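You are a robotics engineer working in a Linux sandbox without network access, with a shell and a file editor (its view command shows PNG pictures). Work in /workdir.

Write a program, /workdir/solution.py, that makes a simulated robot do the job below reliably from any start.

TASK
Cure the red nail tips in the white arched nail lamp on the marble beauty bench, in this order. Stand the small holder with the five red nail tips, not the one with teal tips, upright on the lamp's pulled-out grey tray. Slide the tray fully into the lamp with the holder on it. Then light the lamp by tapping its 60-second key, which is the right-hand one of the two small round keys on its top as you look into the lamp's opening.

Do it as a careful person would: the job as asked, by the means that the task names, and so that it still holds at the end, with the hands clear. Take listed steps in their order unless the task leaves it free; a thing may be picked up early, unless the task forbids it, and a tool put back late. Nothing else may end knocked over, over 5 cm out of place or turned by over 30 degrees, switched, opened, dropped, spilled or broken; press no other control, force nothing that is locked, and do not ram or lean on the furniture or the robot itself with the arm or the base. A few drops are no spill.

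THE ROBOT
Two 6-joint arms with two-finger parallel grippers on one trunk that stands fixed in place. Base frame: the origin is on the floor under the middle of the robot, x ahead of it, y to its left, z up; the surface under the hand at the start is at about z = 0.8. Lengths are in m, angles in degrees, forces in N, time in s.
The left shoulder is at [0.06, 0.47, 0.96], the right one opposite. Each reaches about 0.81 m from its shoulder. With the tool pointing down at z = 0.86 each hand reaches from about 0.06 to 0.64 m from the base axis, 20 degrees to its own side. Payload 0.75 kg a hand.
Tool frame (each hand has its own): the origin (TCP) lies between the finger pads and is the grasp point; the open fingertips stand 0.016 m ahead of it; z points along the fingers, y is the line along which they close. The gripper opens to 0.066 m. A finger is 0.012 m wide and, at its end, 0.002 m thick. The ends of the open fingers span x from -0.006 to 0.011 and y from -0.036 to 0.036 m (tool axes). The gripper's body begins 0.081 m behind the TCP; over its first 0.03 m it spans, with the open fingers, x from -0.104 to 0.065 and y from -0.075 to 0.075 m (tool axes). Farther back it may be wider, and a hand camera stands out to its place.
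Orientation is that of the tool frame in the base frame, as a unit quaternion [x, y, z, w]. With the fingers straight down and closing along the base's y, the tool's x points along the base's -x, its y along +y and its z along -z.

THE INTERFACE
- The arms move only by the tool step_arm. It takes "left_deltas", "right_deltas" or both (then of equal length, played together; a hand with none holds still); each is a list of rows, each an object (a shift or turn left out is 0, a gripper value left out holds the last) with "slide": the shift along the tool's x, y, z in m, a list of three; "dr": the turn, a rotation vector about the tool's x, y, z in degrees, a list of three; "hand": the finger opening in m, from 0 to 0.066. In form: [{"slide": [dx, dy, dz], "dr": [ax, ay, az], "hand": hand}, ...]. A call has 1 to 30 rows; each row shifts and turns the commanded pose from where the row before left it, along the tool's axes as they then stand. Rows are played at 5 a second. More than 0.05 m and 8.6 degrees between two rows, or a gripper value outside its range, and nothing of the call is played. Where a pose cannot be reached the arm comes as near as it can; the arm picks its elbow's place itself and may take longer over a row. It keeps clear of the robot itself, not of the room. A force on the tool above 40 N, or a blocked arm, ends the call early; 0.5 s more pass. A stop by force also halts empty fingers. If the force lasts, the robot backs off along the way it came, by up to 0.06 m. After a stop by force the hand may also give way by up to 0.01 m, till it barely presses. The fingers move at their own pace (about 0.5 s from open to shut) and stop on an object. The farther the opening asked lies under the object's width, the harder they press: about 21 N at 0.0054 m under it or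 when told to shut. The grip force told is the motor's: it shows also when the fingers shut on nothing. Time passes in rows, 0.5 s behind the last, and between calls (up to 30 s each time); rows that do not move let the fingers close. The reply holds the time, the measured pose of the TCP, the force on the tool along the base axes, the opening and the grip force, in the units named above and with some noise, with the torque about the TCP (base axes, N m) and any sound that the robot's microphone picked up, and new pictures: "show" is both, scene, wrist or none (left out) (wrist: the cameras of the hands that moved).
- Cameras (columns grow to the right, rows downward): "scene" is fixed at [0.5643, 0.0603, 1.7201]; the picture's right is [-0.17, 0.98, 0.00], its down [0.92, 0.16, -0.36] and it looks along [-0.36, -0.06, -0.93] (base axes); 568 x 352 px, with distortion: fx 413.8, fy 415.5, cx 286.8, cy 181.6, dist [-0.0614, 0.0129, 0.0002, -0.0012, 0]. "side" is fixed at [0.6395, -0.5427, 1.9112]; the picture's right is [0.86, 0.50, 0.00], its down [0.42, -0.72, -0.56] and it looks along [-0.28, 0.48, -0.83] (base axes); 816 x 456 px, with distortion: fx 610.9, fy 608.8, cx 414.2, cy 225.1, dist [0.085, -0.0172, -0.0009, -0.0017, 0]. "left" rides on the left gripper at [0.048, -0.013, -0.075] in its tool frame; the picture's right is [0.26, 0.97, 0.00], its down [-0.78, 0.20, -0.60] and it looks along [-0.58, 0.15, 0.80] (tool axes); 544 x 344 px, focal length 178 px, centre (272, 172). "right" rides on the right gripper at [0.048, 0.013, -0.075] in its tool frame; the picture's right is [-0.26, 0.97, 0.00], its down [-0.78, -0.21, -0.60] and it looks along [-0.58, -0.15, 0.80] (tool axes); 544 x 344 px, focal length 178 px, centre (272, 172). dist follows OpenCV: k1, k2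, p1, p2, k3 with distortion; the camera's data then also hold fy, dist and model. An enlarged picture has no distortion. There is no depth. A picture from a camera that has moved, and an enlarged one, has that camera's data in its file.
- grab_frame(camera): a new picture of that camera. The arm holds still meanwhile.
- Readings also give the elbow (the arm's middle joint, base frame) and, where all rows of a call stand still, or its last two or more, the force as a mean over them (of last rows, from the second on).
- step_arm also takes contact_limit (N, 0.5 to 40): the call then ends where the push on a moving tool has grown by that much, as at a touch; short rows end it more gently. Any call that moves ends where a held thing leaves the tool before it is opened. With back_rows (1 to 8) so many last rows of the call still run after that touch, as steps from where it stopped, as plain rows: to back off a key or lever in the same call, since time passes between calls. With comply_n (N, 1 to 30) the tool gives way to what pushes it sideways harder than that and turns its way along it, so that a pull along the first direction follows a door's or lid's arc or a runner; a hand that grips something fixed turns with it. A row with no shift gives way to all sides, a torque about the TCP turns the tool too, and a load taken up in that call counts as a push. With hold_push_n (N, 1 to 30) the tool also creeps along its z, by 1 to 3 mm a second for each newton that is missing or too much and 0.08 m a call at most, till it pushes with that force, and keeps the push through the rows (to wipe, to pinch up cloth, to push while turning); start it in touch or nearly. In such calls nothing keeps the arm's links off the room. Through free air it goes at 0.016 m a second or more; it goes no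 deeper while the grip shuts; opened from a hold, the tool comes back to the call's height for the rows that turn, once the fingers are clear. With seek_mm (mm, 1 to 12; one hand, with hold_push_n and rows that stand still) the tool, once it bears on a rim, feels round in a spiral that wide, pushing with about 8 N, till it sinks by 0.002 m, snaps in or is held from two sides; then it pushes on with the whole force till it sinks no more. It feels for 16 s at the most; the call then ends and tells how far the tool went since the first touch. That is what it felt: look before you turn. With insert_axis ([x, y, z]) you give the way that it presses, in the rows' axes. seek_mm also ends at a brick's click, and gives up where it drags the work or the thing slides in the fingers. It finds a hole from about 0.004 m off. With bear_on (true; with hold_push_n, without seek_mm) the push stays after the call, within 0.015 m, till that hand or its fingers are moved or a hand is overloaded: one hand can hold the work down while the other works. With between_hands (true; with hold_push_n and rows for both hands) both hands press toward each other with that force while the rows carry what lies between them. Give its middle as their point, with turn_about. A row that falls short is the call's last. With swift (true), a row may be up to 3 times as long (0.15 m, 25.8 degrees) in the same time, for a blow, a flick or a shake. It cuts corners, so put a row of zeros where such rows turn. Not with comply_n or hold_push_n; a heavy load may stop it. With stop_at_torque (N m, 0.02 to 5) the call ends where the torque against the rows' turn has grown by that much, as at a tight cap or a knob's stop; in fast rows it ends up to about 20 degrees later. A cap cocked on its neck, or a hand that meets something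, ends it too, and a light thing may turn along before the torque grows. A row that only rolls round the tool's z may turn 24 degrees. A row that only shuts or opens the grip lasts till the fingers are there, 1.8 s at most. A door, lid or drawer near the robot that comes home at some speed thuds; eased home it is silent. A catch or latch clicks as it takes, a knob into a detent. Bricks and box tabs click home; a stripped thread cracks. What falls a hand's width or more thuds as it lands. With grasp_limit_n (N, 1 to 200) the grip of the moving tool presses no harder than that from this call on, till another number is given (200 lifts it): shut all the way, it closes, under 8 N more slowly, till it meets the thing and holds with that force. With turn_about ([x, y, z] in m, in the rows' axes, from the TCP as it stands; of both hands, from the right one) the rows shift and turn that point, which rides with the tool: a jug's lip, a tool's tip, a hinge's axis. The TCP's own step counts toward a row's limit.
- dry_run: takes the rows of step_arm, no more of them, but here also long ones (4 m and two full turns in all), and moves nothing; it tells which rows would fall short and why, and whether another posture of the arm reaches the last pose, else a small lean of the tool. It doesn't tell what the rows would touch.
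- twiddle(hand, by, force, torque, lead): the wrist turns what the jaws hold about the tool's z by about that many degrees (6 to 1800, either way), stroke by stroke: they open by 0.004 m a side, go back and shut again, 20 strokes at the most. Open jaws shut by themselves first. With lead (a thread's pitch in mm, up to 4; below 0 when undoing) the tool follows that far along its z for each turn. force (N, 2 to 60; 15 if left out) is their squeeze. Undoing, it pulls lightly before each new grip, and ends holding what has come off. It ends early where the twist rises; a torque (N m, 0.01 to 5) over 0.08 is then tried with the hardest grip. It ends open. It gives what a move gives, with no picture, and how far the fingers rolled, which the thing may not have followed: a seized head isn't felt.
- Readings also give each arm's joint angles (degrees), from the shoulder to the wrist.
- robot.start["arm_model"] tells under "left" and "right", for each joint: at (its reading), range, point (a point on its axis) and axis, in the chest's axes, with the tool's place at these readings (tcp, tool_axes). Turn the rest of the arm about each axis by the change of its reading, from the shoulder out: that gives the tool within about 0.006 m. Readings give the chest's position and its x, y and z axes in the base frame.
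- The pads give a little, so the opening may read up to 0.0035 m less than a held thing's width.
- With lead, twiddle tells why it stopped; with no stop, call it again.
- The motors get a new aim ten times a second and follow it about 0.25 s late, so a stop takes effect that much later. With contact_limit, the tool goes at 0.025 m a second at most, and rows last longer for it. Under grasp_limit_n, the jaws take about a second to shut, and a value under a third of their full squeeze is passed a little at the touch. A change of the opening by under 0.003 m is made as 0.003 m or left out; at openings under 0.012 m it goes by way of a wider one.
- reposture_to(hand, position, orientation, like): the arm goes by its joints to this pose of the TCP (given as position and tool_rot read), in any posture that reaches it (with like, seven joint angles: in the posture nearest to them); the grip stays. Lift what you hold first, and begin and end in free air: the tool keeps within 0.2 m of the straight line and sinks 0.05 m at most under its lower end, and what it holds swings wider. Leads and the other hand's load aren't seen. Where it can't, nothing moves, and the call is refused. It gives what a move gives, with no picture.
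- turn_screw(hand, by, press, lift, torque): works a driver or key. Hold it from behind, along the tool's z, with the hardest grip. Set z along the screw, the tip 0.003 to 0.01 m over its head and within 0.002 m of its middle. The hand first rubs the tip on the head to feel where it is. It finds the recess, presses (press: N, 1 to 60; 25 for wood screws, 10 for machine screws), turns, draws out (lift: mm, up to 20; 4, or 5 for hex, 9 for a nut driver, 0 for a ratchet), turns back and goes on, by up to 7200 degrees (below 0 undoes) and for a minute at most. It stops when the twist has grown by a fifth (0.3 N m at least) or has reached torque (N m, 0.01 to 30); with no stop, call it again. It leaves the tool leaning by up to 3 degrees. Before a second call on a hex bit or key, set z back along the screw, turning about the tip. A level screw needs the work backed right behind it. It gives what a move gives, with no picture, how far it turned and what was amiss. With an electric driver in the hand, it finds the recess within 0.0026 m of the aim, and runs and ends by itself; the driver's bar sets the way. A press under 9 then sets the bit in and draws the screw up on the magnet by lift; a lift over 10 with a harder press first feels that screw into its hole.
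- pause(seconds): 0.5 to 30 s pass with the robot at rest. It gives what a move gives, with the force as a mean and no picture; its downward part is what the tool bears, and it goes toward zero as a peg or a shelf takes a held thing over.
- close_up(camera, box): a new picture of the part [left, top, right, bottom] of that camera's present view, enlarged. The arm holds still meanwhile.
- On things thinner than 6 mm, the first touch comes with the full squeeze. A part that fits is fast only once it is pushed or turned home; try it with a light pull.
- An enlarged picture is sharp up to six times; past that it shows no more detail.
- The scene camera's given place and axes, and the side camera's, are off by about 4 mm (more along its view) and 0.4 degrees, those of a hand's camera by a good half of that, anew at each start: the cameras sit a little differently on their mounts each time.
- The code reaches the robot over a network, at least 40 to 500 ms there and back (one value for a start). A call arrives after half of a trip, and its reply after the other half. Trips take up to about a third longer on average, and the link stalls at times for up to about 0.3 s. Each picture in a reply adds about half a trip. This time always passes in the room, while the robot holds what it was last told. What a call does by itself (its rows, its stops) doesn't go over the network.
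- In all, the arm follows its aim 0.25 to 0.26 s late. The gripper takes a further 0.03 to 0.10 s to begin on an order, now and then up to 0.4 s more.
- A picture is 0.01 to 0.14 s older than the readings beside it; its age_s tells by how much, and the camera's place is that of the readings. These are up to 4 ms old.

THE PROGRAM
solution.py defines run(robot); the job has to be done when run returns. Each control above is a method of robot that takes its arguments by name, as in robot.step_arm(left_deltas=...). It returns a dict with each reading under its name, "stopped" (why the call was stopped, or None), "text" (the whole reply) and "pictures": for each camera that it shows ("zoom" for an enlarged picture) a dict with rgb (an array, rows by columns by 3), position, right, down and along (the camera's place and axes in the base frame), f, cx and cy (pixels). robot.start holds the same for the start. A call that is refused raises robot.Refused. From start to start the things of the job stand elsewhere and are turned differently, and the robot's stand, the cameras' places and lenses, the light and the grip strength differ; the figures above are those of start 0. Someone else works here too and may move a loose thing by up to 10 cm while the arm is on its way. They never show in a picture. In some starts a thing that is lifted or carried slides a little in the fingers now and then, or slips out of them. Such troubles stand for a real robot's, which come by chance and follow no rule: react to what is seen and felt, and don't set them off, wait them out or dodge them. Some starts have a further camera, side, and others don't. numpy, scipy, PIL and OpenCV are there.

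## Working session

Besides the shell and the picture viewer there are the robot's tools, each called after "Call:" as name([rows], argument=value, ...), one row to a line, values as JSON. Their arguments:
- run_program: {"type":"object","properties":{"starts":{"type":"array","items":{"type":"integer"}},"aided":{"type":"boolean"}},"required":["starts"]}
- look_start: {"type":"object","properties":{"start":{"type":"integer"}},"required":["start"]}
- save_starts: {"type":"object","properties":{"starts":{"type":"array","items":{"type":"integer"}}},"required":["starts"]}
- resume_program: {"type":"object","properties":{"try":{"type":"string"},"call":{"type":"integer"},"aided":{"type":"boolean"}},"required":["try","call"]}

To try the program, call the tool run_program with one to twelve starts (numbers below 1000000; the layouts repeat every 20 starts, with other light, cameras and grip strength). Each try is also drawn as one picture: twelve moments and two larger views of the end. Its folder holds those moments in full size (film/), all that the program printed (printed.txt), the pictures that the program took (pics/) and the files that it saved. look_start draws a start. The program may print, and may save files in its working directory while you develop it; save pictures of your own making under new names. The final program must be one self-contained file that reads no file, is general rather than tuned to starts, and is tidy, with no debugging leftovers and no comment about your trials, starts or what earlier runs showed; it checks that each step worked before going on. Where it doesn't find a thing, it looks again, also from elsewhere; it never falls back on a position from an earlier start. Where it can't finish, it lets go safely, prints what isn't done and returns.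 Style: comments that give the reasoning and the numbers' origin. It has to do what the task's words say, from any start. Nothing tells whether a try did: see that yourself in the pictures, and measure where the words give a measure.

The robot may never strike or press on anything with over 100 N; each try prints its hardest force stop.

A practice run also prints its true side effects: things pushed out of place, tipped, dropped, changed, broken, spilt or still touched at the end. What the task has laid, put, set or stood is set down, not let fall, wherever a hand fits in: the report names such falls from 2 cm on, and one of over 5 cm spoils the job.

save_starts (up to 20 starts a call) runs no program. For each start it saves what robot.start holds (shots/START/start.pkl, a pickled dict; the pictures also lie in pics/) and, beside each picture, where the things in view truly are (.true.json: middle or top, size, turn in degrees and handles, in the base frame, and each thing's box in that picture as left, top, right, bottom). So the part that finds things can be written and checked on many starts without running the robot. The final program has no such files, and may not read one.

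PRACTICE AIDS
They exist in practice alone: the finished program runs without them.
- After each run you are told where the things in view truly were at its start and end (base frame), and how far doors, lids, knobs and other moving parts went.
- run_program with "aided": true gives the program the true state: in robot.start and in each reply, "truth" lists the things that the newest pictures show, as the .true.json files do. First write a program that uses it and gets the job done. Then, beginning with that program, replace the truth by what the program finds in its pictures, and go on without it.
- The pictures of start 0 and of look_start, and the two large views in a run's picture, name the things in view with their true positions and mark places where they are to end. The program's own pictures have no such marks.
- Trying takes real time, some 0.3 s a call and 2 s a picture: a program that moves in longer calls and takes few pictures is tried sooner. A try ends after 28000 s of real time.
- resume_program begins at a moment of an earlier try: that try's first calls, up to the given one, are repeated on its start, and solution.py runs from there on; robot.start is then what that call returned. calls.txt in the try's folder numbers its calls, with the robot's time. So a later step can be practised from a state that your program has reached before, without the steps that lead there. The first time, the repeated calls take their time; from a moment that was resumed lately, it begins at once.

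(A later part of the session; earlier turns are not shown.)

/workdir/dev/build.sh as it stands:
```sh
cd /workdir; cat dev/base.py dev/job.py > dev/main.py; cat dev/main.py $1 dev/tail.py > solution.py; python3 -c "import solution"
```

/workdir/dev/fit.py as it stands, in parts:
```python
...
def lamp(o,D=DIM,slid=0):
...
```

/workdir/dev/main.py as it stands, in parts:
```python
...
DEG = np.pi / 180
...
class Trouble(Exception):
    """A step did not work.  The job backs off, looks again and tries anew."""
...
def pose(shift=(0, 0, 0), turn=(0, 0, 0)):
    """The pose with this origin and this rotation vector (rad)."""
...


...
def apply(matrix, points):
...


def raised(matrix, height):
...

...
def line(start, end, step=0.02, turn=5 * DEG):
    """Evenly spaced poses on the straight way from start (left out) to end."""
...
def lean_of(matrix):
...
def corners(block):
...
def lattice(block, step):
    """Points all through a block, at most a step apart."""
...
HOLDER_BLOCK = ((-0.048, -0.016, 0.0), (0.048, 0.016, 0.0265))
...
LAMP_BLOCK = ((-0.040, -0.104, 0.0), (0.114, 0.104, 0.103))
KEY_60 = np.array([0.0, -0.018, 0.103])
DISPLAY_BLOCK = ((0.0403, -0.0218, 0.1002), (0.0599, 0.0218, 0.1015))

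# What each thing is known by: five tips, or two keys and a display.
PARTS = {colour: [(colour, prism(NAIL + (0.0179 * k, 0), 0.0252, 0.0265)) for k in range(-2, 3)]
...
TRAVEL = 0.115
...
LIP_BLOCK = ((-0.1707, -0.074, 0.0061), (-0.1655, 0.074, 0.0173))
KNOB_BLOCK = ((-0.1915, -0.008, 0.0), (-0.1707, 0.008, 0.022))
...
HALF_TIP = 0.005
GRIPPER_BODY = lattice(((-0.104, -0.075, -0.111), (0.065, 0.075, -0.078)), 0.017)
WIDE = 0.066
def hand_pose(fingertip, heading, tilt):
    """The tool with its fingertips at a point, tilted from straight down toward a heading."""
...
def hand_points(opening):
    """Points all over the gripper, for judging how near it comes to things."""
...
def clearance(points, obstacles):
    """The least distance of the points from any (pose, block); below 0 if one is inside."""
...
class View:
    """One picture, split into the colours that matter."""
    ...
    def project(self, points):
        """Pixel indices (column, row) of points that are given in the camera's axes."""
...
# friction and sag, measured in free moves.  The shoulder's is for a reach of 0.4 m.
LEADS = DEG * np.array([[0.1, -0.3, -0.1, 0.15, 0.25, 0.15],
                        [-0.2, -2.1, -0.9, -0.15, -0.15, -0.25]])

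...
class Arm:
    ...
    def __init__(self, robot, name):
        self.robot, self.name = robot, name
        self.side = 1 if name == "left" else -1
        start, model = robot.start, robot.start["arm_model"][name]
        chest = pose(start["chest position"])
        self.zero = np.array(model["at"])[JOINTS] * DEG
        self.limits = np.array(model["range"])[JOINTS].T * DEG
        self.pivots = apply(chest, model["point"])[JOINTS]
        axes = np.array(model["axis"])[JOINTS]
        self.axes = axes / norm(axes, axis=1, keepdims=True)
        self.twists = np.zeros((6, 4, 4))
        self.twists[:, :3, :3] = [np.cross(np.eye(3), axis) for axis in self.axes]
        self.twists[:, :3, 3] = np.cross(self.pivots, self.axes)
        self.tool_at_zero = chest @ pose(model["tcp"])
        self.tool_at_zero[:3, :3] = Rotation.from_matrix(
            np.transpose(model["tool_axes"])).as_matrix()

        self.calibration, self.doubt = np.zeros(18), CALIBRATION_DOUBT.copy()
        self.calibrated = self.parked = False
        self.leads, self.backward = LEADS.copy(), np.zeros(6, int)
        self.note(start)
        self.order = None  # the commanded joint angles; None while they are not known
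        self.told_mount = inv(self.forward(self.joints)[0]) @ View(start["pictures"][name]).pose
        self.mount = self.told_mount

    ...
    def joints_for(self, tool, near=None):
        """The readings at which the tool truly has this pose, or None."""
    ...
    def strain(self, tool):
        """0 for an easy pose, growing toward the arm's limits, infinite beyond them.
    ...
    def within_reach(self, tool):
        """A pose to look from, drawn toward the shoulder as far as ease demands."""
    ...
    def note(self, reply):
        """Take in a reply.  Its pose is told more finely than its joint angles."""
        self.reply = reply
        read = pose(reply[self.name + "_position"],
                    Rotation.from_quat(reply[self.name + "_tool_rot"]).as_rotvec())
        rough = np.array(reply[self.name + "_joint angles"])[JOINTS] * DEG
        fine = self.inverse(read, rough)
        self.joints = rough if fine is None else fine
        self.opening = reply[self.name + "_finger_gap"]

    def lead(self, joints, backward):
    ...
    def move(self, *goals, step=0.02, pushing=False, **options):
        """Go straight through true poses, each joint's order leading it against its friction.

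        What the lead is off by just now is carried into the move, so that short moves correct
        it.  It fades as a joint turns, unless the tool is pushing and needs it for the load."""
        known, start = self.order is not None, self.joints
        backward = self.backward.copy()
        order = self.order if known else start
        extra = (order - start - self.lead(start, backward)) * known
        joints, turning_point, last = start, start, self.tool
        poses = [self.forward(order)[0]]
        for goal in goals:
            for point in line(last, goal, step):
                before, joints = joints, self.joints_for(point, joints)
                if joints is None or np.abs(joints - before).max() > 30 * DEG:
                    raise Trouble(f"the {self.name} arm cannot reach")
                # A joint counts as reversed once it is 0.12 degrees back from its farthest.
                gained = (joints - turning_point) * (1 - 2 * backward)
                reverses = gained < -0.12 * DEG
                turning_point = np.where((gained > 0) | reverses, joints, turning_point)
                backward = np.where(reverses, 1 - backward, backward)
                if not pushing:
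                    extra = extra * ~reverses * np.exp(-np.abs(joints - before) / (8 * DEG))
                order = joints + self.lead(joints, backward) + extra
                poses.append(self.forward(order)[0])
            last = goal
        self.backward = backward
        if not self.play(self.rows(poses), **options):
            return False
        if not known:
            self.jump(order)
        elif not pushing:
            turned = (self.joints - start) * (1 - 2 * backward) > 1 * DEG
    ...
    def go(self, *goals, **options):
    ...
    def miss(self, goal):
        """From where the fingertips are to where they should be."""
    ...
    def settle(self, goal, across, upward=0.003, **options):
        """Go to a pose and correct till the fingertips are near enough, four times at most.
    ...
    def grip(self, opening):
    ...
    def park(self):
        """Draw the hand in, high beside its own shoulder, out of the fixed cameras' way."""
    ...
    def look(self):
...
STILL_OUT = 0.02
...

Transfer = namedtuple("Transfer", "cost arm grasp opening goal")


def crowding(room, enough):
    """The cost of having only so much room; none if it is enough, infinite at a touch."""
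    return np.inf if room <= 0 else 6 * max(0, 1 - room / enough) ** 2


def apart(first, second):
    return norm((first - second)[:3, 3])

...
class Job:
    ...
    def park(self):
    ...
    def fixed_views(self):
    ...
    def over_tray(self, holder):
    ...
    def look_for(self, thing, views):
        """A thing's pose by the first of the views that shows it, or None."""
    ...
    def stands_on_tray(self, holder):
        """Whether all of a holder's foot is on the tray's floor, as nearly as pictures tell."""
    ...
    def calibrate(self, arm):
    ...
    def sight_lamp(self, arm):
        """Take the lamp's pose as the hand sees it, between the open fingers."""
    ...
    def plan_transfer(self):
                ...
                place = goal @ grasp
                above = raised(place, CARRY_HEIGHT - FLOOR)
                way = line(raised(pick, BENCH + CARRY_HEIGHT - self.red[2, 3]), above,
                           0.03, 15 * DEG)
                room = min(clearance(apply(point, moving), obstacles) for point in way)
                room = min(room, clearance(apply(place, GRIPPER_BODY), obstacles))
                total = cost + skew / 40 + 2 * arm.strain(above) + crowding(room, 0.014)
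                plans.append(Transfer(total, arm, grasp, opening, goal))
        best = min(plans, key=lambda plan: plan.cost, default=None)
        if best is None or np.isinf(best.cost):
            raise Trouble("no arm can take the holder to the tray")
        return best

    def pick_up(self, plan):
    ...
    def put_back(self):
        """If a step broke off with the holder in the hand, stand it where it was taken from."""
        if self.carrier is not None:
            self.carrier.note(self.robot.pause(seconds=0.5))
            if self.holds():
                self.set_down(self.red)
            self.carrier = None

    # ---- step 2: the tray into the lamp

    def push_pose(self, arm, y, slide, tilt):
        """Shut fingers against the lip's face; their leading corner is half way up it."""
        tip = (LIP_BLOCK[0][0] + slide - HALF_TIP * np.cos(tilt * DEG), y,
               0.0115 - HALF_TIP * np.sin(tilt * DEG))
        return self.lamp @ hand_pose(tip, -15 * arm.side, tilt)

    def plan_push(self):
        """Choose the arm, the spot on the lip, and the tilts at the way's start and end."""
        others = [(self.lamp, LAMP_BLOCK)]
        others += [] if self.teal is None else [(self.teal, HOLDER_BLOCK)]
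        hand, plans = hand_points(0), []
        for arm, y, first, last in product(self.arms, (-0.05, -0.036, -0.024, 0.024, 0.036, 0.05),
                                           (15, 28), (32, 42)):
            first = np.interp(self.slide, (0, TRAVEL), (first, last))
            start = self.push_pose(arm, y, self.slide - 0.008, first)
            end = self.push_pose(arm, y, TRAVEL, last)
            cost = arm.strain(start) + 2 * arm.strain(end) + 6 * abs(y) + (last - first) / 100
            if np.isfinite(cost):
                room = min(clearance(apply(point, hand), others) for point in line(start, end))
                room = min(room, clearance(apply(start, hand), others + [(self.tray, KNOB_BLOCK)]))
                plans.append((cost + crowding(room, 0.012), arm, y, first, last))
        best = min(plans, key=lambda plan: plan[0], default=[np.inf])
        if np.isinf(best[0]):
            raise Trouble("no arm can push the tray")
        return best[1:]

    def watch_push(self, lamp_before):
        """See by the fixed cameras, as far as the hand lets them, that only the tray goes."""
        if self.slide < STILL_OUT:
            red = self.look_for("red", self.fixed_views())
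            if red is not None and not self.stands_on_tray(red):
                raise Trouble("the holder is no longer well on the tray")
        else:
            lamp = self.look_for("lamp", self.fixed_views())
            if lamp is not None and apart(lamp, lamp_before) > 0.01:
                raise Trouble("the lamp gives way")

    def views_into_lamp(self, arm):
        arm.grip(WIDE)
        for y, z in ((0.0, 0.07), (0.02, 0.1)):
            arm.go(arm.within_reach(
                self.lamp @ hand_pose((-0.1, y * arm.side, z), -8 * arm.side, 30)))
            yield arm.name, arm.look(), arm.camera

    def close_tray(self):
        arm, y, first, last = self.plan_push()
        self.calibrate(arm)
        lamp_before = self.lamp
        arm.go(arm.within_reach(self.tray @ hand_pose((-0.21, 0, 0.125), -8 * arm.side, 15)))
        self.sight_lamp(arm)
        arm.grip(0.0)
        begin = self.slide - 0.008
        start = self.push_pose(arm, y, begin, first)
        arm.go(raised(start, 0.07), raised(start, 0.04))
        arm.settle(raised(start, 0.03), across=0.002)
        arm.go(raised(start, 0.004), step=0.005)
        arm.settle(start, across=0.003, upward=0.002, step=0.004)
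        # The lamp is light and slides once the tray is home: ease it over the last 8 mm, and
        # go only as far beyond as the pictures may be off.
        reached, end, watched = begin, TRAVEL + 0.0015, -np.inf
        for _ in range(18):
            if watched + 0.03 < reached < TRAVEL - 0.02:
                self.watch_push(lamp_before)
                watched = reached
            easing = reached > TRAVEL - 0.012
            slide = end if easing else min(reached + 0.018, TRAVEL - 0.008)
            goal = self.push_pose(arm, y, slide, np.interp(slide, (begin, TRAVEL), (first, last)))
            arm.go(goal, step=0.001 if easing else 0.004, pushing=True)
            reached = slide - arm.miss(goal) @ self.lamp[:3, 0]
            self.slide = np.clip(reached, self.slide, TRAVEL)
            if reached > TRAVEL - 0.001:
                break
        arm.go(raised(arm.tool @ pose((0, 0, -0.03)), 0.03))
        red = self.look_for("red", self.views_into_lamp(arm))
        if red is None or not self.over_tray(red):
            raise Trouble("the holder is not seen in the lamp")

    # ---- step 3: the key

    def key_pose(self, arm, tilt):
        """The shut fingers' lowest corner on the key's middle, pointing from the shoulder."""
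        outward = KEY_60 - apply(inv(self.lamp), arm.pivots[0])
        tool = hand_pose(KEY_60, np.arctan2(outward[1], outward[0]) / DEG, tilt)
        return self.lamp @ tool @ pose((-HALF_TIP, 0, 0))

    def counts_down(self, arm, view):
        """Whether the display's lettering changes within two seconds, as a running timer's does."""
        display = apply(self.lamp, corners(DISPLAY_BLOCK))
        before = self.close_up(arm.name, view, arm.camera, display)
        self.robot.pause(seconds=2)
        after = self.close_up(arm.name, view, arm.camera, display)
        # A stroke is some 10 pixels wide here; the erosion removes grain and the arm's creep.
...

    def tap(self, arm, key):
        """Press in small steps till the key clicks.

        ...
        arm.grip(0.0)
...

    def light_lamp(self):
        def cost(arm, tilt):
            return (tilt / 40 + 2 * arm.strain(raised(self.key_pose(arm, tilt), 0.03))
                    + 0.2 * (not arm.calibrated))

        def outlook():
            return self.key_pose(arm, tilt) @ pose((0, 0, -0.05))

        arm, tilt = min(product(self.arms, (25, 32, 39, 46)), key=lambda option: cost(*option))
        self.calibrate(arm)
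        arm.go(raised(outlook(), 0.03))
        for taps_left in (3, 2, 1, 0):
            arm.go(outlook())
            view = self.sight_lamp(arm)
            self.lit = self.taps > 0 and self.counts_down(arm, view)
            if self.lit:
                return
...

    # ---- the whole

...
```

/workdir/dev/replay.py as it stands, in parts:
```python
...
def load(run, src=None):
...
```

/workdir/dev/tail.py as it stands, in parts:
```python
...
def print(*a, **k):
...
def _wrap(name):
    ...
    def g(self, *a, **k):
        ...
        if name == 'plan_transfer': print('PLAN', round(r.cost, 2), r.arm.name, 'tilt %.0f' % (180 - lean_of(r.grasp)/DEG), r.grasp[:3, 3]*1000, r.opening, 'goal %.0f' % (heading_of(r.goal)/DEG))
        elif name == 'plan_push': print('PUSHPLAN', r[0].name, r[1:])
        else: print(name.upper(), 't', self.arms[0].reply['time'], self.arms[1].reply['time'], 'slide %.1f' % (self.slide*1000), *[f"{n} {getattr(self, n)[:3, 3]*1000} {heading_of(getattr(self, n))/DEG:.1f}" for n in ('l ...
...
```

View /workdir/dev/a.png

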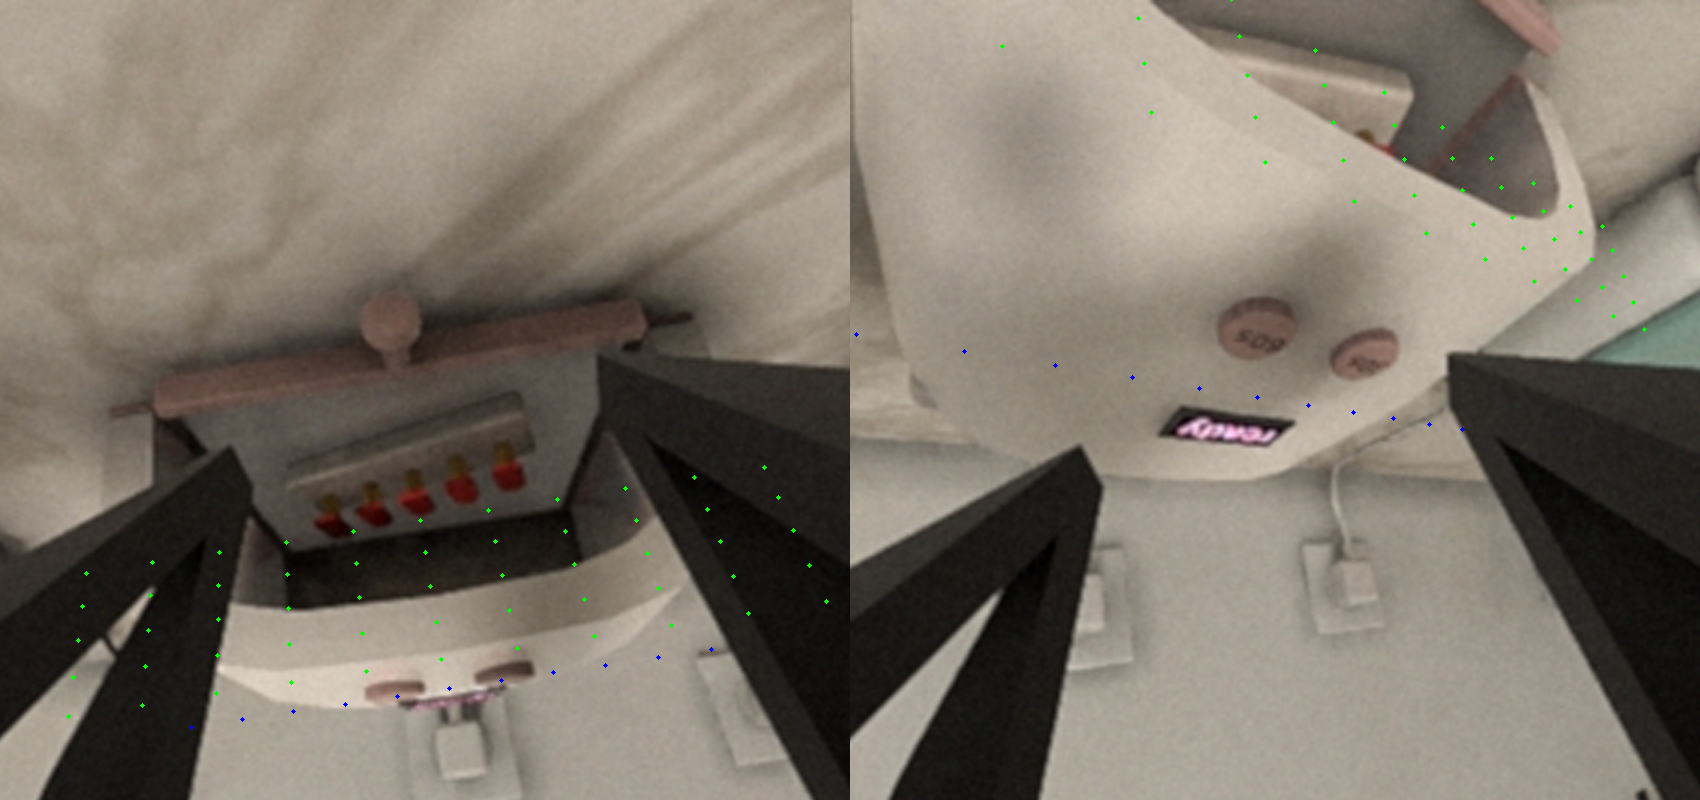

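```bash
cd /workdir && python3 - <<'EOF'
import pickle
log = pickle.load(open('runs/011_start6/log.pkl','rb'))
e = log[80]; print(e[0], list(e[2].keys())); print(log[81][2]['text'])
b = open('dev/base.py').read()
b = b.replace('''LEADS = DEG * np.array([[0.1, -0.3, -0.1, 0.15, 0.25, 0.15],
                        [-0.2, -2.1, -0.9, -0.15, -0.15, -0.25]])''','''LEADS = DEG * np.array([[0.15, -0.2, 0.0, 0.2, 0.3, 0.15],
                        [-0.2, -2.15, -0.9, -0.2, -0.25, -0.3]])''')
b = b.replace('''        self.leads, self.backward = LEADS.copy(), np.zeros(6, int)
''','''        self.leads, self.backward = LEADS.copy(), np.zeros(6, int)
        self.load = 0  # the further lead that a push takes
''')
b = b.replace('''        What the lead is off by just now is carried into the move, so that short moves correct
        it.  It fades as a joint turns, unless the tool is pushing and needs it for the load."""
''','''        What the lead is off by just now is carried into the move, so that short moves correct
        it.  It is mostly chance and fades within 2 degrees of a joint's turn; but while the
        tool is pushing, its running mean is the load and is kept."""
''')
b = b.replace('''        joints, turning_point, last = start, start, self.tool
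''','''        self.load = pushing * (self.load + extra) / 2
        extra -= self.load
        joints, turning_point, last = start, start, self.tool
''')
b = b.replace('''                if not pushing:
                    extra = extra * ~reverses * np.exp(-np.abs(joints - before) / (8 * DEG))
                order = joints + self.lead(joints, backward) + extra
''','''                extra = extra * ~reverses * np.exp(-np.abs(joints - before) / (2 * DEG))
                order = joints + self.lead(joints, backward) + self.load + extra
''')
b = b.replace('''        self.opening = reply[self.name + "_finger_gap"]
''','''        self.opening, self.force = reply[self.name + "_finger_gap"], reply[self.name + "_ft_force"]
''')
b = b.replace('''KEY_60 = np.array([0.0, -0.018, 0.103])
''','''KEY_60 = np.array([0.0, -0.018, 0.103])
# A bare and nearly flat spot on the roof's left half, 30 mm clear of the keys.
ROOF = np.array([0.028, 0.046, 0.098])
''')
open('dev/base.py','w').write(b)

j = open('dev/job.py').read()
a0 = j.index('    # ---- step 2: the tray into the lamp'); a1 = j.index('    def counts_down')
j = j[:a0] + '''    # ---- step 2: the tray into the lamp

    def touch_pose(self, arm, spot):
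        """The shut fingers' lowest corner on a spot of the lamp's top.

        They point away from the shoulder, as steeply as the arm's reach allows."""
        outward = spot - apply(inv(self.lamp), arm.pivots[0])
        heading = np.arctan2(outward[1], outward[0]) / DEG
        options = []
        for tilt in (25, 32, 39, 46):
            tool = self.lamp @ hand_pose(spot, heading, tilt) @ pose((-HALF_TIP, 0, 0))
            options.append((tilt / 40 + 2 * arm.strain(raised(tool, 0.03)), tool))
        return min(options, key=lambda option: option[0])

    def push_pose(self, arm, y, slide, tilt):
        """Shut fingers against the lip's face, as low as they go without rubbing the bench."""
        tip = (LIP_BLOCK[0][0] + slide - HALF_TIP * np.cos(tilt * DEG), y,
               0.003 + HALF_TIP * np.sin(tilt * DEG))
        return self.lamp @ hand_pose(tip, -15 * arm.side, tilt)

    def plan_push(self):
        """Choose which arm pushes, its spot on the lip and its tilts at the start and the end.

        The tray may be stiffer than the light lamp's hold on the bench, so the other arm
        steadies the lamp."""
        others = [(self.lamp, LAMP_BLOCK)]
        others += [] if self.teal is None else [(self.teal, HOLDER_BLOCK)]
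        hand, plans = hand_points(0), []
        for arm, helper in (self.arms, self.arms[::-1]):
            effort, hold = self.touch_pose(helper, ROOF * (1, helper.side, 1))
            for y, first, last in product((0.024, 0.036, 0.05, 0.064), (15, 28), (32, 42)):
                first = np.interp(self.slide, (0, TRAVEL), (first, last))
                start = self.push_pose(arm, y * arm.side, self.slide - 0.008, first)
                end = self.push_pose(arm, y * arm.side, TRAVEL, last)
                cost = effort + arm.strain(start) + 2 * arm.strain(end) + 8 * y + last / 100
                if np.isfinite(cost):
                    room = min(clearance(apply(point, hand), others)
                               for point in [start] + line(start, end))
                    room = min(room, clearance(apply(start, hand), [(self.tray, KNOB_BLOCK)]))
                    plans.append(Push(cost + crowding(room, 0.012), arm, y * arm.side,
                                      (first, last), helper, hold))
        return cheapest(plans, "no arm can push the tray")

    def press(self, arm, spot, force):
        """Aim ever deeper under a spot till the force is read; 6 N of that are friction."""
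        for _ in range(12):
            if arm.force[2] > force:
                return
            arm.go(raised(spot, arm.tool[2, 3] - spot[2, 3] - 0.006), step=0.003, pushing=True)
        raise Trouble(f"the {arm.name} hand finds nothing to press on")

    def push_tray(self, plan):
        """Push in short stretches.  If the lamp gives way, it takes the helping hand along."""
        arm, helper, inward = plan.arm, plan.helper, self.lamp[:3, 0]
        held, begin = helper.tool, self.slide - 0.008
        reached, dragged, pressings = begin, 0, 0
        for _ in range(24):
            # Ease the tray over its last 8 mm, and press it home by aiming 4 mm beyond.
            easing = reached - dragged > TRAVEL - 0.012
            aim = dragged + (TRAVEL + 0.004 if easing else TRAVEL - 0.008)
            aim = min(aim, reached + 0.018)
            goal = self.push_pose(arm, plan.y, aim, np.interp(aim, (begin, TRAVEL), plan.tilts))
            arm.go(goal, step=0.001 if easing else 0.004, pushing=True)
            helper.note(arm.reply)
            reached, dragged = aim - arm.miss(goal) @ inward, -helper.miss(held) @ inward
            print("    push", round(reached*1000, 1), "dragged", -helper.miss(held)*1000, helper.force)
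            self.slide = np.clip(reached - dragged, self.slide, TRAVEL)
            pressings += self.slide > TRAVEL - 0.004
            if reached - dragged > TRAVEL + 0.002 or pressings == 3:
                return
            if arm.miss(goal)[2] < -0.008:
                raise Trouble("the fingers have slipped off the lip")
            if dragged > 0.015:
                raise Trouble("the lamp gives way")
        raise Trouble("the tray is stuck")

    def views_into_lamp(self, arm):
        arm.grip(WIDE)
        for y, z in ((0.0, 0.07), (0.02, 0.1)):
            arm.go(arm.within_reach(
                self.lamp @ hand_pose((-0.1, y * arm.side, z), -8 * arm.side, 30)))
            yield arm.name, arm.look(), arm.camera

    def close_tray(self):
        plan = self.plan_push()
        arm, helper = plan.arm, plan.helper
        self.calibrate(helper)
        helper.park()
        self.calibrate(arm)
        arm.go(arm.within_reach(self.tray @ hand_pose((-0.21, 0, 0.125), -8 * arm.side, 15)))
        self.sight_lamp(arm)
        arm.grip(0.0)
        start = self.push_pose(arm, plan.y, self.slide - 0.008, plan.tilts[0])
        arm.go(raised(start, 0.07), raised(start, 0.04))
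        arm.settle(raised(start, 0.03), across=0.002)
        arm.go(raised(start, 0.006), step=0.005)
        arm.settle(start, across=0.003, upward=0.002, step=0.004)
        # A last look, as far as the hand lets the fixed cameras see, before the arch hides it.
        red = self.look_for("red", self.fixed_views()) if self.slide < STILL_OUT else None
        if red is not None and not self.stands_on_tray(red):
            raise Trouble("the holder is no longer well on the tray")

        helper.grip(0.0)
        helper.go(helper.within_reach(raised(plan.hold, 0.07)), raised(plan.hold, 0.03))
        helper.settle(raised(plan.hold, 0.012), across=0.003, upward=0.005, step=0.005)
        self.press(helper, plan.hold, 22)
        self.push_tray(plan)
        arm.go(raised(arm.tool @ pose((0, 0, -0.03)), 0.01))
        helper.go(raised(helper.tool, 0.03), step=0.01)
        helper.park()
        red = self.look_for("red", self.views_into_lamp(arm))
        if red is None or not self.over_tray(red):
            raise Trouble("the holder is not seen in the lamp")

    # ---- step 3: the key

''' + j[a1:]
a0 = j.index('    def light_lamp'); a1 = j.index('    # ---- the whole')
j = j[:a0] + '''    def light_lamp(self):
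        arm = min(self.arms, key=lambda arm: self.touch_pose(arm, KEY_60)[0])
        self.calibrate(arm)
        outlook = self.touch_pose(arm, KEY_60)[1] @ pose((0, 0, -0.05))
        arm.go(arm.within_reach(raised(outlook, 0.03)))
        for taps_left in (3, 2, 1, 0):
            arm.go(outlook)
            view = self.sight_lamp(arm)
            self.lit = self.taps > 0 and self.counts_down(arm, view)
            if self.lit:
                return
            if taps_left:
                self.tap(arm, self.touch_pose(arm, KEY_60)[1])
        raise Trouble("the lamp does not light")

''' + j[a1:]
j = j.replace('''Transfer = namedtuple("Transfer", "cost arm grasp opening goal")
''','''Transfer = namedtuple("Transfer", "cost arm grasp opening goal")
Push = namedtuple("Push", "cost arm y tilts helper hold")


def cheapest(plans, complaint):
    best = min(plans, key=lambda plan: plan.cost, default=None)
    if best is None or np.isinf(best.cost):
        raise Trouble(complaint)
    return best
''')
j = j.replace('''        best = min(plans, key=lambda plan: plan.cost, default=None)
        if best is None or np.isinf(best.cost):
            raise Trouble("no arm can take the holder to the tray")
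        return best
''','''        return cheapest(plans, "no arm can take the holder to the tray")
''')
open('dev/job.py','w').write(j)
t = open('dev/tail.py').read()
t = t.replace("print('PUSHPLAN', r[0].name, r[1:])", "print('PUSHPLAN', round(r.cost, 2), r.arm.name, r.y, np.array(r.tilts), 'hold tilt %.0f' % (180 - lean_of(r.hold)/DEG))")
open('dev/tail.py','w').write(t)
EOF
sh dev/build.sh
cat > dev/t21.py <<'EOF'
import sys, pickle, json, glob, time
sys.path.insert(0,'dev')
import numpy as np
from main import *
from scipy.spatial import cKDTree
np.set_printoptions(precision=3, suppress=True)
class R: pass
for s in range(20):
    r = R(); r.start = pickle.load(open(f'shots/{s}/start.pkl','rb'))
    tr = sum((json.load(open(f))['things'] for f in sorted(glob.glob(f'shots/{s}/pics/*.true.json'))), [])
    c = [t for t in tr if t['name']=='nail lamp'][0]['centre']
    H = {tuple(t['centre']): t for t in tr if t['name']=='nail tip stand'}
    job = Job(r); job.lamp = pose((c[0]-0.037,c[1],0.8))
    for t in H.values():
        p = pose((*t['centre'][:2],0.8),(0,0,t['yaw']*DEG))
        if t['yaw']==-90: job.teal = p
        else: job.red = p
    t0=time.time(); p = job.plan_push(); t0=time.time()-t0
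    end = job.push_pose(p.arm, p.y, TRAVEL, p.tilts[1])
    d = cKDTree(apply(end, hand_points(0))).query(apply(p.hold, hand_points(0)))[0].min()
    k = [job.touch_pose(a, KEY_60) for a in job.arms]
    print(s, c[:2], 'teal', (job.teal-job.lamp)[:2,3], f"cost {p.cost:.2f} {p.arm.name} y {p.y} tilts {np.array(p.tilts)} hold tilt {180-lean_of(p.hold)/DEG:.0f} el {p.helper.joints_for(p.hold)[2]/DEG:.0f} / {p.arm.joints_for(end)[2]/DEG:.0f} gap {d:.3f} key", [round(float(x[0]),2) for x in k], f"{t0:.1f}s")
EOF
python3 dev/t21.py
```

```text
close_up ['stopped', 'text', '7.42 times; it has an f, cx and cy of its own', 'pictures']
time: 93.8
left_position: [0.2025, 0.3561, 1.0818]
left_tool_rot: [0.004, 1.0, 0.025, 0.002]
left_ft_force: [2.8, -1.5, 0.4]
left_wrist_torque: [-0.02, 0.01, -0.03]
left_finger_gap: 0.0478
left_finger_force: 0.1
left_joint angles: [41.2, -32.2, 0.0, 115.3, -2.3, 98.6, 40.3]
left_elbow: [-0.0219, 0.5421, 1.2461]
right_position: [0.4291, -0.0431, 0.8229]
right_tool_rot: [-0.131, 0.959, 0.046, 0.246]
right_ft_force: [-12.2, -14.1, 2.9]
right_wrist_torque: [-0.04, -0.04, 0.02]
right_finger_gap: 0.0
right_finger_force: 25.8
right_joint angles: [55.0, 38.0, 0.0, 84.8, -28.6, 36.9, 59.5]
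right_elbow: [0.193, -0.2802, 1.1599]
right joints allow a turn about the tool's z of: [110.0, -230.0]
chest position: [-0.0001, 0.0001, 0.96]
chest axes: [[1.0, 0.0, 0.0], [0.0, 1.0, 0.0], [0.0, 0.0, 1.0]]
0 [0.567, -0.01] teal [-0.204 -0.06 ] cost 1.73 left y 0.024 tilts [28. 32.] hold tilt 39 el 69 / 71 gap 0.005 key [1.35, 0.98] 0.2s
1 [0.567, -0.06] teal [-0.295 -0.06 ] cost 1.95 left y 0.064 tilts [28. 32.] hold tilt 25 el 60 / 68 gap 0.011 key [3.6, 0.71] 0.2s
2 [0.567, -0.01] teal [-0.24   0.071] cost 1.63 right y -0.024 tilts [28. 32.] hold tilt 39 el 64 / 77 gap 0.005 key [1.34, 0.98] 0.2s
3 [0.567, -0.01] teal [-0.24   0.064] cost 1.63 right y -0.024 tilts [28. 32.] hold tilt 39 el 64 / 77 gap 0.005 key [1.35, 0.98] 0.2s
4 [0.567, -0.01] teal [-0.24   0.031] cost 1.63 right y -0.024 tilts [15. 32.] hold tilt 39 el 64 / 77 gap 0.005 key [1.34, 0.98] 0.1s
5 [0.617, -0.01] teal [-0.24   0.014] cost 2.46 left y 0.064 tilts [15. 32.] hold tilt 46 el 63 / 71 gap 0.012 key [3.31, 1.34] 0.1s
6 [0.567, -0.01] teal [-0.24   0.042] cost 1.63 right y -0.024 tilts [15. 32.] hold tilt 39 el 64 / 77 gap 0.005 key [1.35, 0.98] 0.1s
7 [0.567, -0.01] teal [-0.24  -0.142] cost 1.63 right y -0.024 tilts [28. 32.] hold tilt 39 el 64 / 77 gap 0.005 key [1.35, 0.98] 0.1s
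8 [0.567, 0.04] teal [-0.24  -0.025] cost 1.80 right y -0.064 tilts [15. 32.] hold tilt 32 el 66 / 74 gap 0.008 key [0.97, 1.34] 0.1s
9 [0.617, -0.06] teal [-0.294 -0.06 ] cost 2.57 left y 0.064 tilts [28. 42.] hold tilt 39 el 65 / 66 gap 0.013 key [inf, 0.97] 0.1s
10 [0.567, -0.01] teal [-0.292 -0.06 ] cost 1.63 right y -0.024 tilts [28. 32.] hold tilt 39 el 64 / 77 gap 0.005 key [1.34, 0.98] 0.2s
11 [0.567, -0.06] teal [-0.24  -0.109] cost 1.96 left y 0.064 tilts [28. 32.] hold tilt 25 el 60 / 68 gap 0.011 key [3.63, 0.71] 0.1s
12 [0.617, -0.06] teal [-0.24   0.014] cost 2.66 left y 0.064 tilts [15. 42.] hold tilt 39 el 65 / 66 gap 0.013 key [inf, 0.97] 0.1s
13 [0.567, -0.01] teal [-0.24  -0.145] cost 1.62 right y -0.024 tilts [28. 32.] hold tilt 39 el 64 / 77 gap 0.005 key [1.34, 0.98] 0.1s
14 [0.567, -0.06] teal [-0.24  -0.147] cost 1.95 left y 0.064 tilts [28. 32.] hold tilt 25 el 60 / 68 gap 0.011 key [3.63, 0.71] 0.1s
15 [0.567, -0.06] teal [-0.278 -0.06 ] cost 1.94 left y 0.064 tilts [28. 32.] hold tilt 25 el 60 / 68 gap 0.011 key [3.6, 0.71] 0.1s
16 [0.617, 0.04] teal [-0.24   0.038] cost 2.56 right y -0.064 tilts [28. 42.] hold tilt 39 el 60 / 72 gap 0.014 key [1.36, 2.84] 0.1s
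17 [0.567, 0.04] teal [-0.24   0.047] cost 1.80 right y -0.064 tilts [28. 32.] hold tilt 32 el 66 / 74 gap 0.008 key [0.97, 1.34] 0.1s
18 [0.567, -0.06] teal [-0.24   0.022] cost 1.97 left y 0.064 tilts [15. 32.] hold tilt 25 el 60 / 68 gap 0.011 key [3.6, 0.71] 0.2s
19 [0.567, -0.01] teal [-0.24  -0.164] cost 1.63 right y -0.024 tilts [28. 32.] hold tilt 39 el 64 / 77 gap 0.005 key [1.34, 0.98] 0.1s
```

```bash
cd /workdir && cat > dev/t22.py <<'EOF'
import sys, pickle; sys.path.insert(0,'dev')
import numpy as np, cv2
from main import *
class R: pass
ims=[]
for s,cam in ((0,'scene'),(0,'side'),(8,'side'),(2,'side')):
    r=R(); r.start=pickle.load(open(f'shots/{s}/start.pkl','rb')); job=Job(r)
    v=View(r.start['pictures'][cam]); im=cv2.resize(v.picture['rgb'][:,:,::-1],None,fx=3,fy=3,interpolation=cv2.INTER_CUBIC)
    im=(255*(im/255.)**0.55).astype(np.uint8); al=[]
    for a in job.arms:
        c=corners(((-0.104,-0.075,-0.111),(0.065,0.075,-0.081)))
        u=((v.project(apply(inv(v.pose)@a.tool,c))+0.5)*3).astype(int); al.append(u)
        for i in range(8):
            for k in (1,2,4):
                if not i&k: cv2.line(im,tuple(map(int,u[i])),tuple(map(int,u[i|k])),(0,255,0),1)
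    c=np.vstack(al).mean(0).astype(int); im=np.pad(im,((500,500),(500,500),(0,0)))
    ims.append(im[c[1]+500-330:c[1]+500+330, c[0]+500-450:c[0]+500+450])
cv2.imwrite('dev/a.png',np.vstack([np.hstack(ims[:2]),np.hstack(ims[2:])]))
EOF
python3 dev/t22.py
```

```text
(no output)
```

View /workdir/dev/a.png

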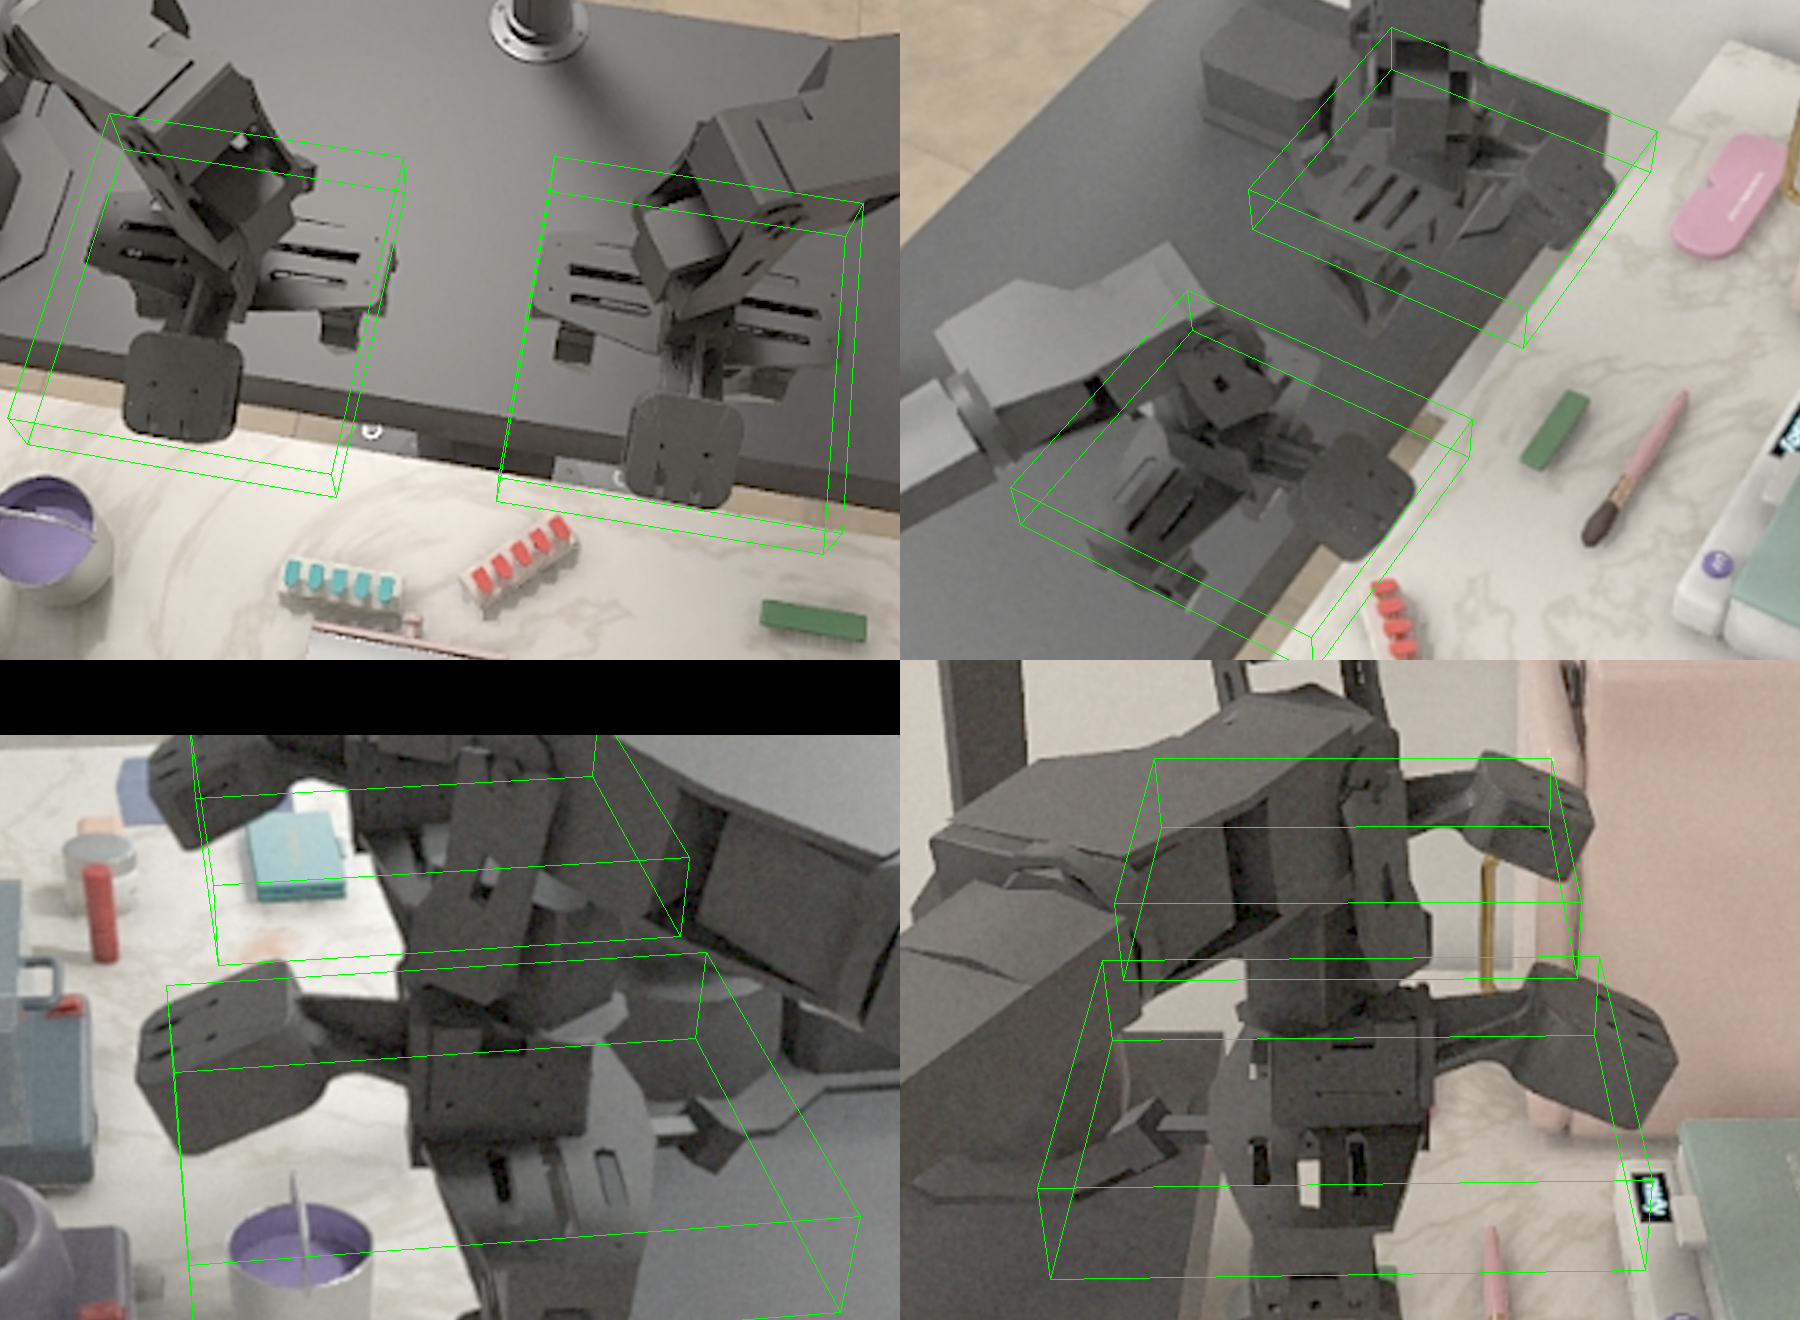

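```bash
cd /workdir && python3 - <<'EOF'
j = open('dev/job.py').read()
j = j.replace("return self.lamp @ hand_pose(tip, -15 * arm.side, tilt)", "return self.lamp @ hand_pose(tip, -30 * arm.side, tilt)")
j = j.replace("+ 8 * y + last / 100", "+ 20 * y + last / 100")
open('dev/job.py','w').write(j)
t = open('dev/t21.py').read()
t = t.replace("class R: pass", """class R: pass
X = np.vstack([lattice(b, 0.008) for b in (((-0.032,-0.075,-0.111),(0.032,0.075,-0.078)), ((-0.11,-0.027,-0.14),(-0.03,0.027,-0.09)), ((0.03,-0.025,-0.10),(0.065,0.025,-0.07)), ((-0.04,-0.04,-0.24),(0.04,0.04,-0.11)))] + [hand_points(0)[len(GRIPPER_BODY):]])""")
t = t.replace("apply(end, hand_points(0))).query(apply(p.hold, hand_points(0)))", "apply(end, X)).query(apply(p.hold, X))")
open('dev/t21.py','w').write(t)
EOF
sh dev/build.sh; python3 dev/t21.py
```

```text
0 [0.567, -0.01] teal [-0.204 -0.06 ] cost 3.06 left y 0.064 tilts [15. 32.] hold tilt 39 el 69 / 87 gap 0.039 key [1.35, 0.98] 0.2s
1 [0.567, -0.06] teal [-0.295 -0.06 ] cost 2.56 left y 0.024 tilts [28. 42.] hold tilt 25 el 60 / 72 gap 0.018 key [3.6, 0.71] 0.2s
2 [0.567, -0.01] teal [-0.24   0.071] cost 3.06 left y 0.064 tilts [15. 32.] hold tilt 39 el 69 / 87 gap 0.039 key [1.34, 0.98] 0.1s
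3 [0.567, -0.01] teal [-0.24   0.064] cost 3.06 left y 0.064 tilts [15. 32.] hold tilt 39 el 69 / 87 gap 0.039 key [1.35, 0.98] 0.1s
4 [0.567, -0.01] teal [-0.24   0.031] cost 3.06 left y 0.064 tilts [15. 32.] hold tilt 39 el 69 / 87 gap 0.039 key [1.34, 0.98] 0.2s
5 [0.617, -0.01] teal [-0.24   0.014] cost 3.34 left y 0.064 tilts [15. 32.] hold tilt 46 el 63 / 76 gap 0.040 key [3.31, 1.34] 0.2s
6 [0.567, -0.01] teal [-0.24   0.042] cost 3.06 left y 0.064 tilts [15. 32.] hold tilt 39 el 69 / 87 gap 0.039 key [1.35, 0.98] 0.1s
7 [0.567, -0.01] teal [-0.24  -0.142] cost 3.06 left y 0.064 tilts [15. 32.] hold tilt 39 el 69 / 87 gap 0.039 key [1.35, 0.98] 0.1s
8 [0.567, 0.04] teal [-0.24  -0.025] cost 2.69 right y -0.064 tilts [15. 32.] hold tilt 32 el 66 / 79 gap 0.036 key [0.97, 1.34] 0.1s
9 [0.617, -0.06] teal [-0.294 -0.06 ] cost 3.22 left y 0.024 tilts [28. 42.] hold tilt 39 el 65 / 60 gap 0.014 key [inf, 0.97] 0.1s
10 [0.567, -0.01] teal [-0.292 -0.06 ] cost 3.06 left y 0.064 tilts [15. 32.] hold tilt 39 el 69 / 87 gap 0.039 key [1.34, 0.98] 0.1s
11 [0.567, -0.06] teal [-0.24  -0.109] cost 2.57 left y 0.024 tilts [28. 42.] hold tilt 25 el 60 / 72 gap 0.018 key [3.63, 0.71] 0.1s
12 [0.617, -0.06] teal [-0.24   0.014] cost 3.30 left y 0.064 tilts [15. 32.] hold tilt 39 el 65 / 61 gap 0.034 key [inf, 0.97] 0.1s
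13 [0.567, -0.01] teal [-0.24  -0.145] cost 3.06 left y 0.064 tilts [15. 32.] hold tilt 39 el 69 / 87 gap 0.039 key [1.34, 0.98] 0.1s
14 [0.567, -0.06] teal [-0.24  -0.147] cost 2.57 left y 0.024 tilts [28. 42.] hold tilt 25 el 60 / 72 gap 0.018 key [3.63, 0.71] 0.1s
15 [0.567, -0.06] teal [-0.278 -0.06 ] cost 2.56 left y 0.024 tilts [28. 42.] hold tilt 25 el 60 / 72 gap 0.018 key [3.6, 0.71] 0.1s
16 [0.617, 0.04] teal [-0.24   0.038] cost 3.21 right y -0.064 tilts [15. 32.] hold tilt 39 el 60 / 67 gap 0.035 key [1.36, 2.84] 0.1s
17 [0.567, 0.04] teal [-0.24   0.047] cost 2.65 right y -0.024 tilts [28. 42.] hold tilt 32 el 66 / 78 gap 0.019 key [0.97, 1.34] 0.1s
18 [0.567, -0.06] teal [-0.24   0.022] cost 2.65 left y 0.064 tilts [15. 32.] hold tilt 25 el 60 / 74 gap 0.033 key [3.6, 0.71] 0.2s
19 [0.567, -0.01] teal [-0.24  -0.164] cost 3.06 left y 0.064 tilts [15. 32.] hold tilt 39 el 69 / 87 gap 0.039 key [1.34, 0.98] 0.2s
```

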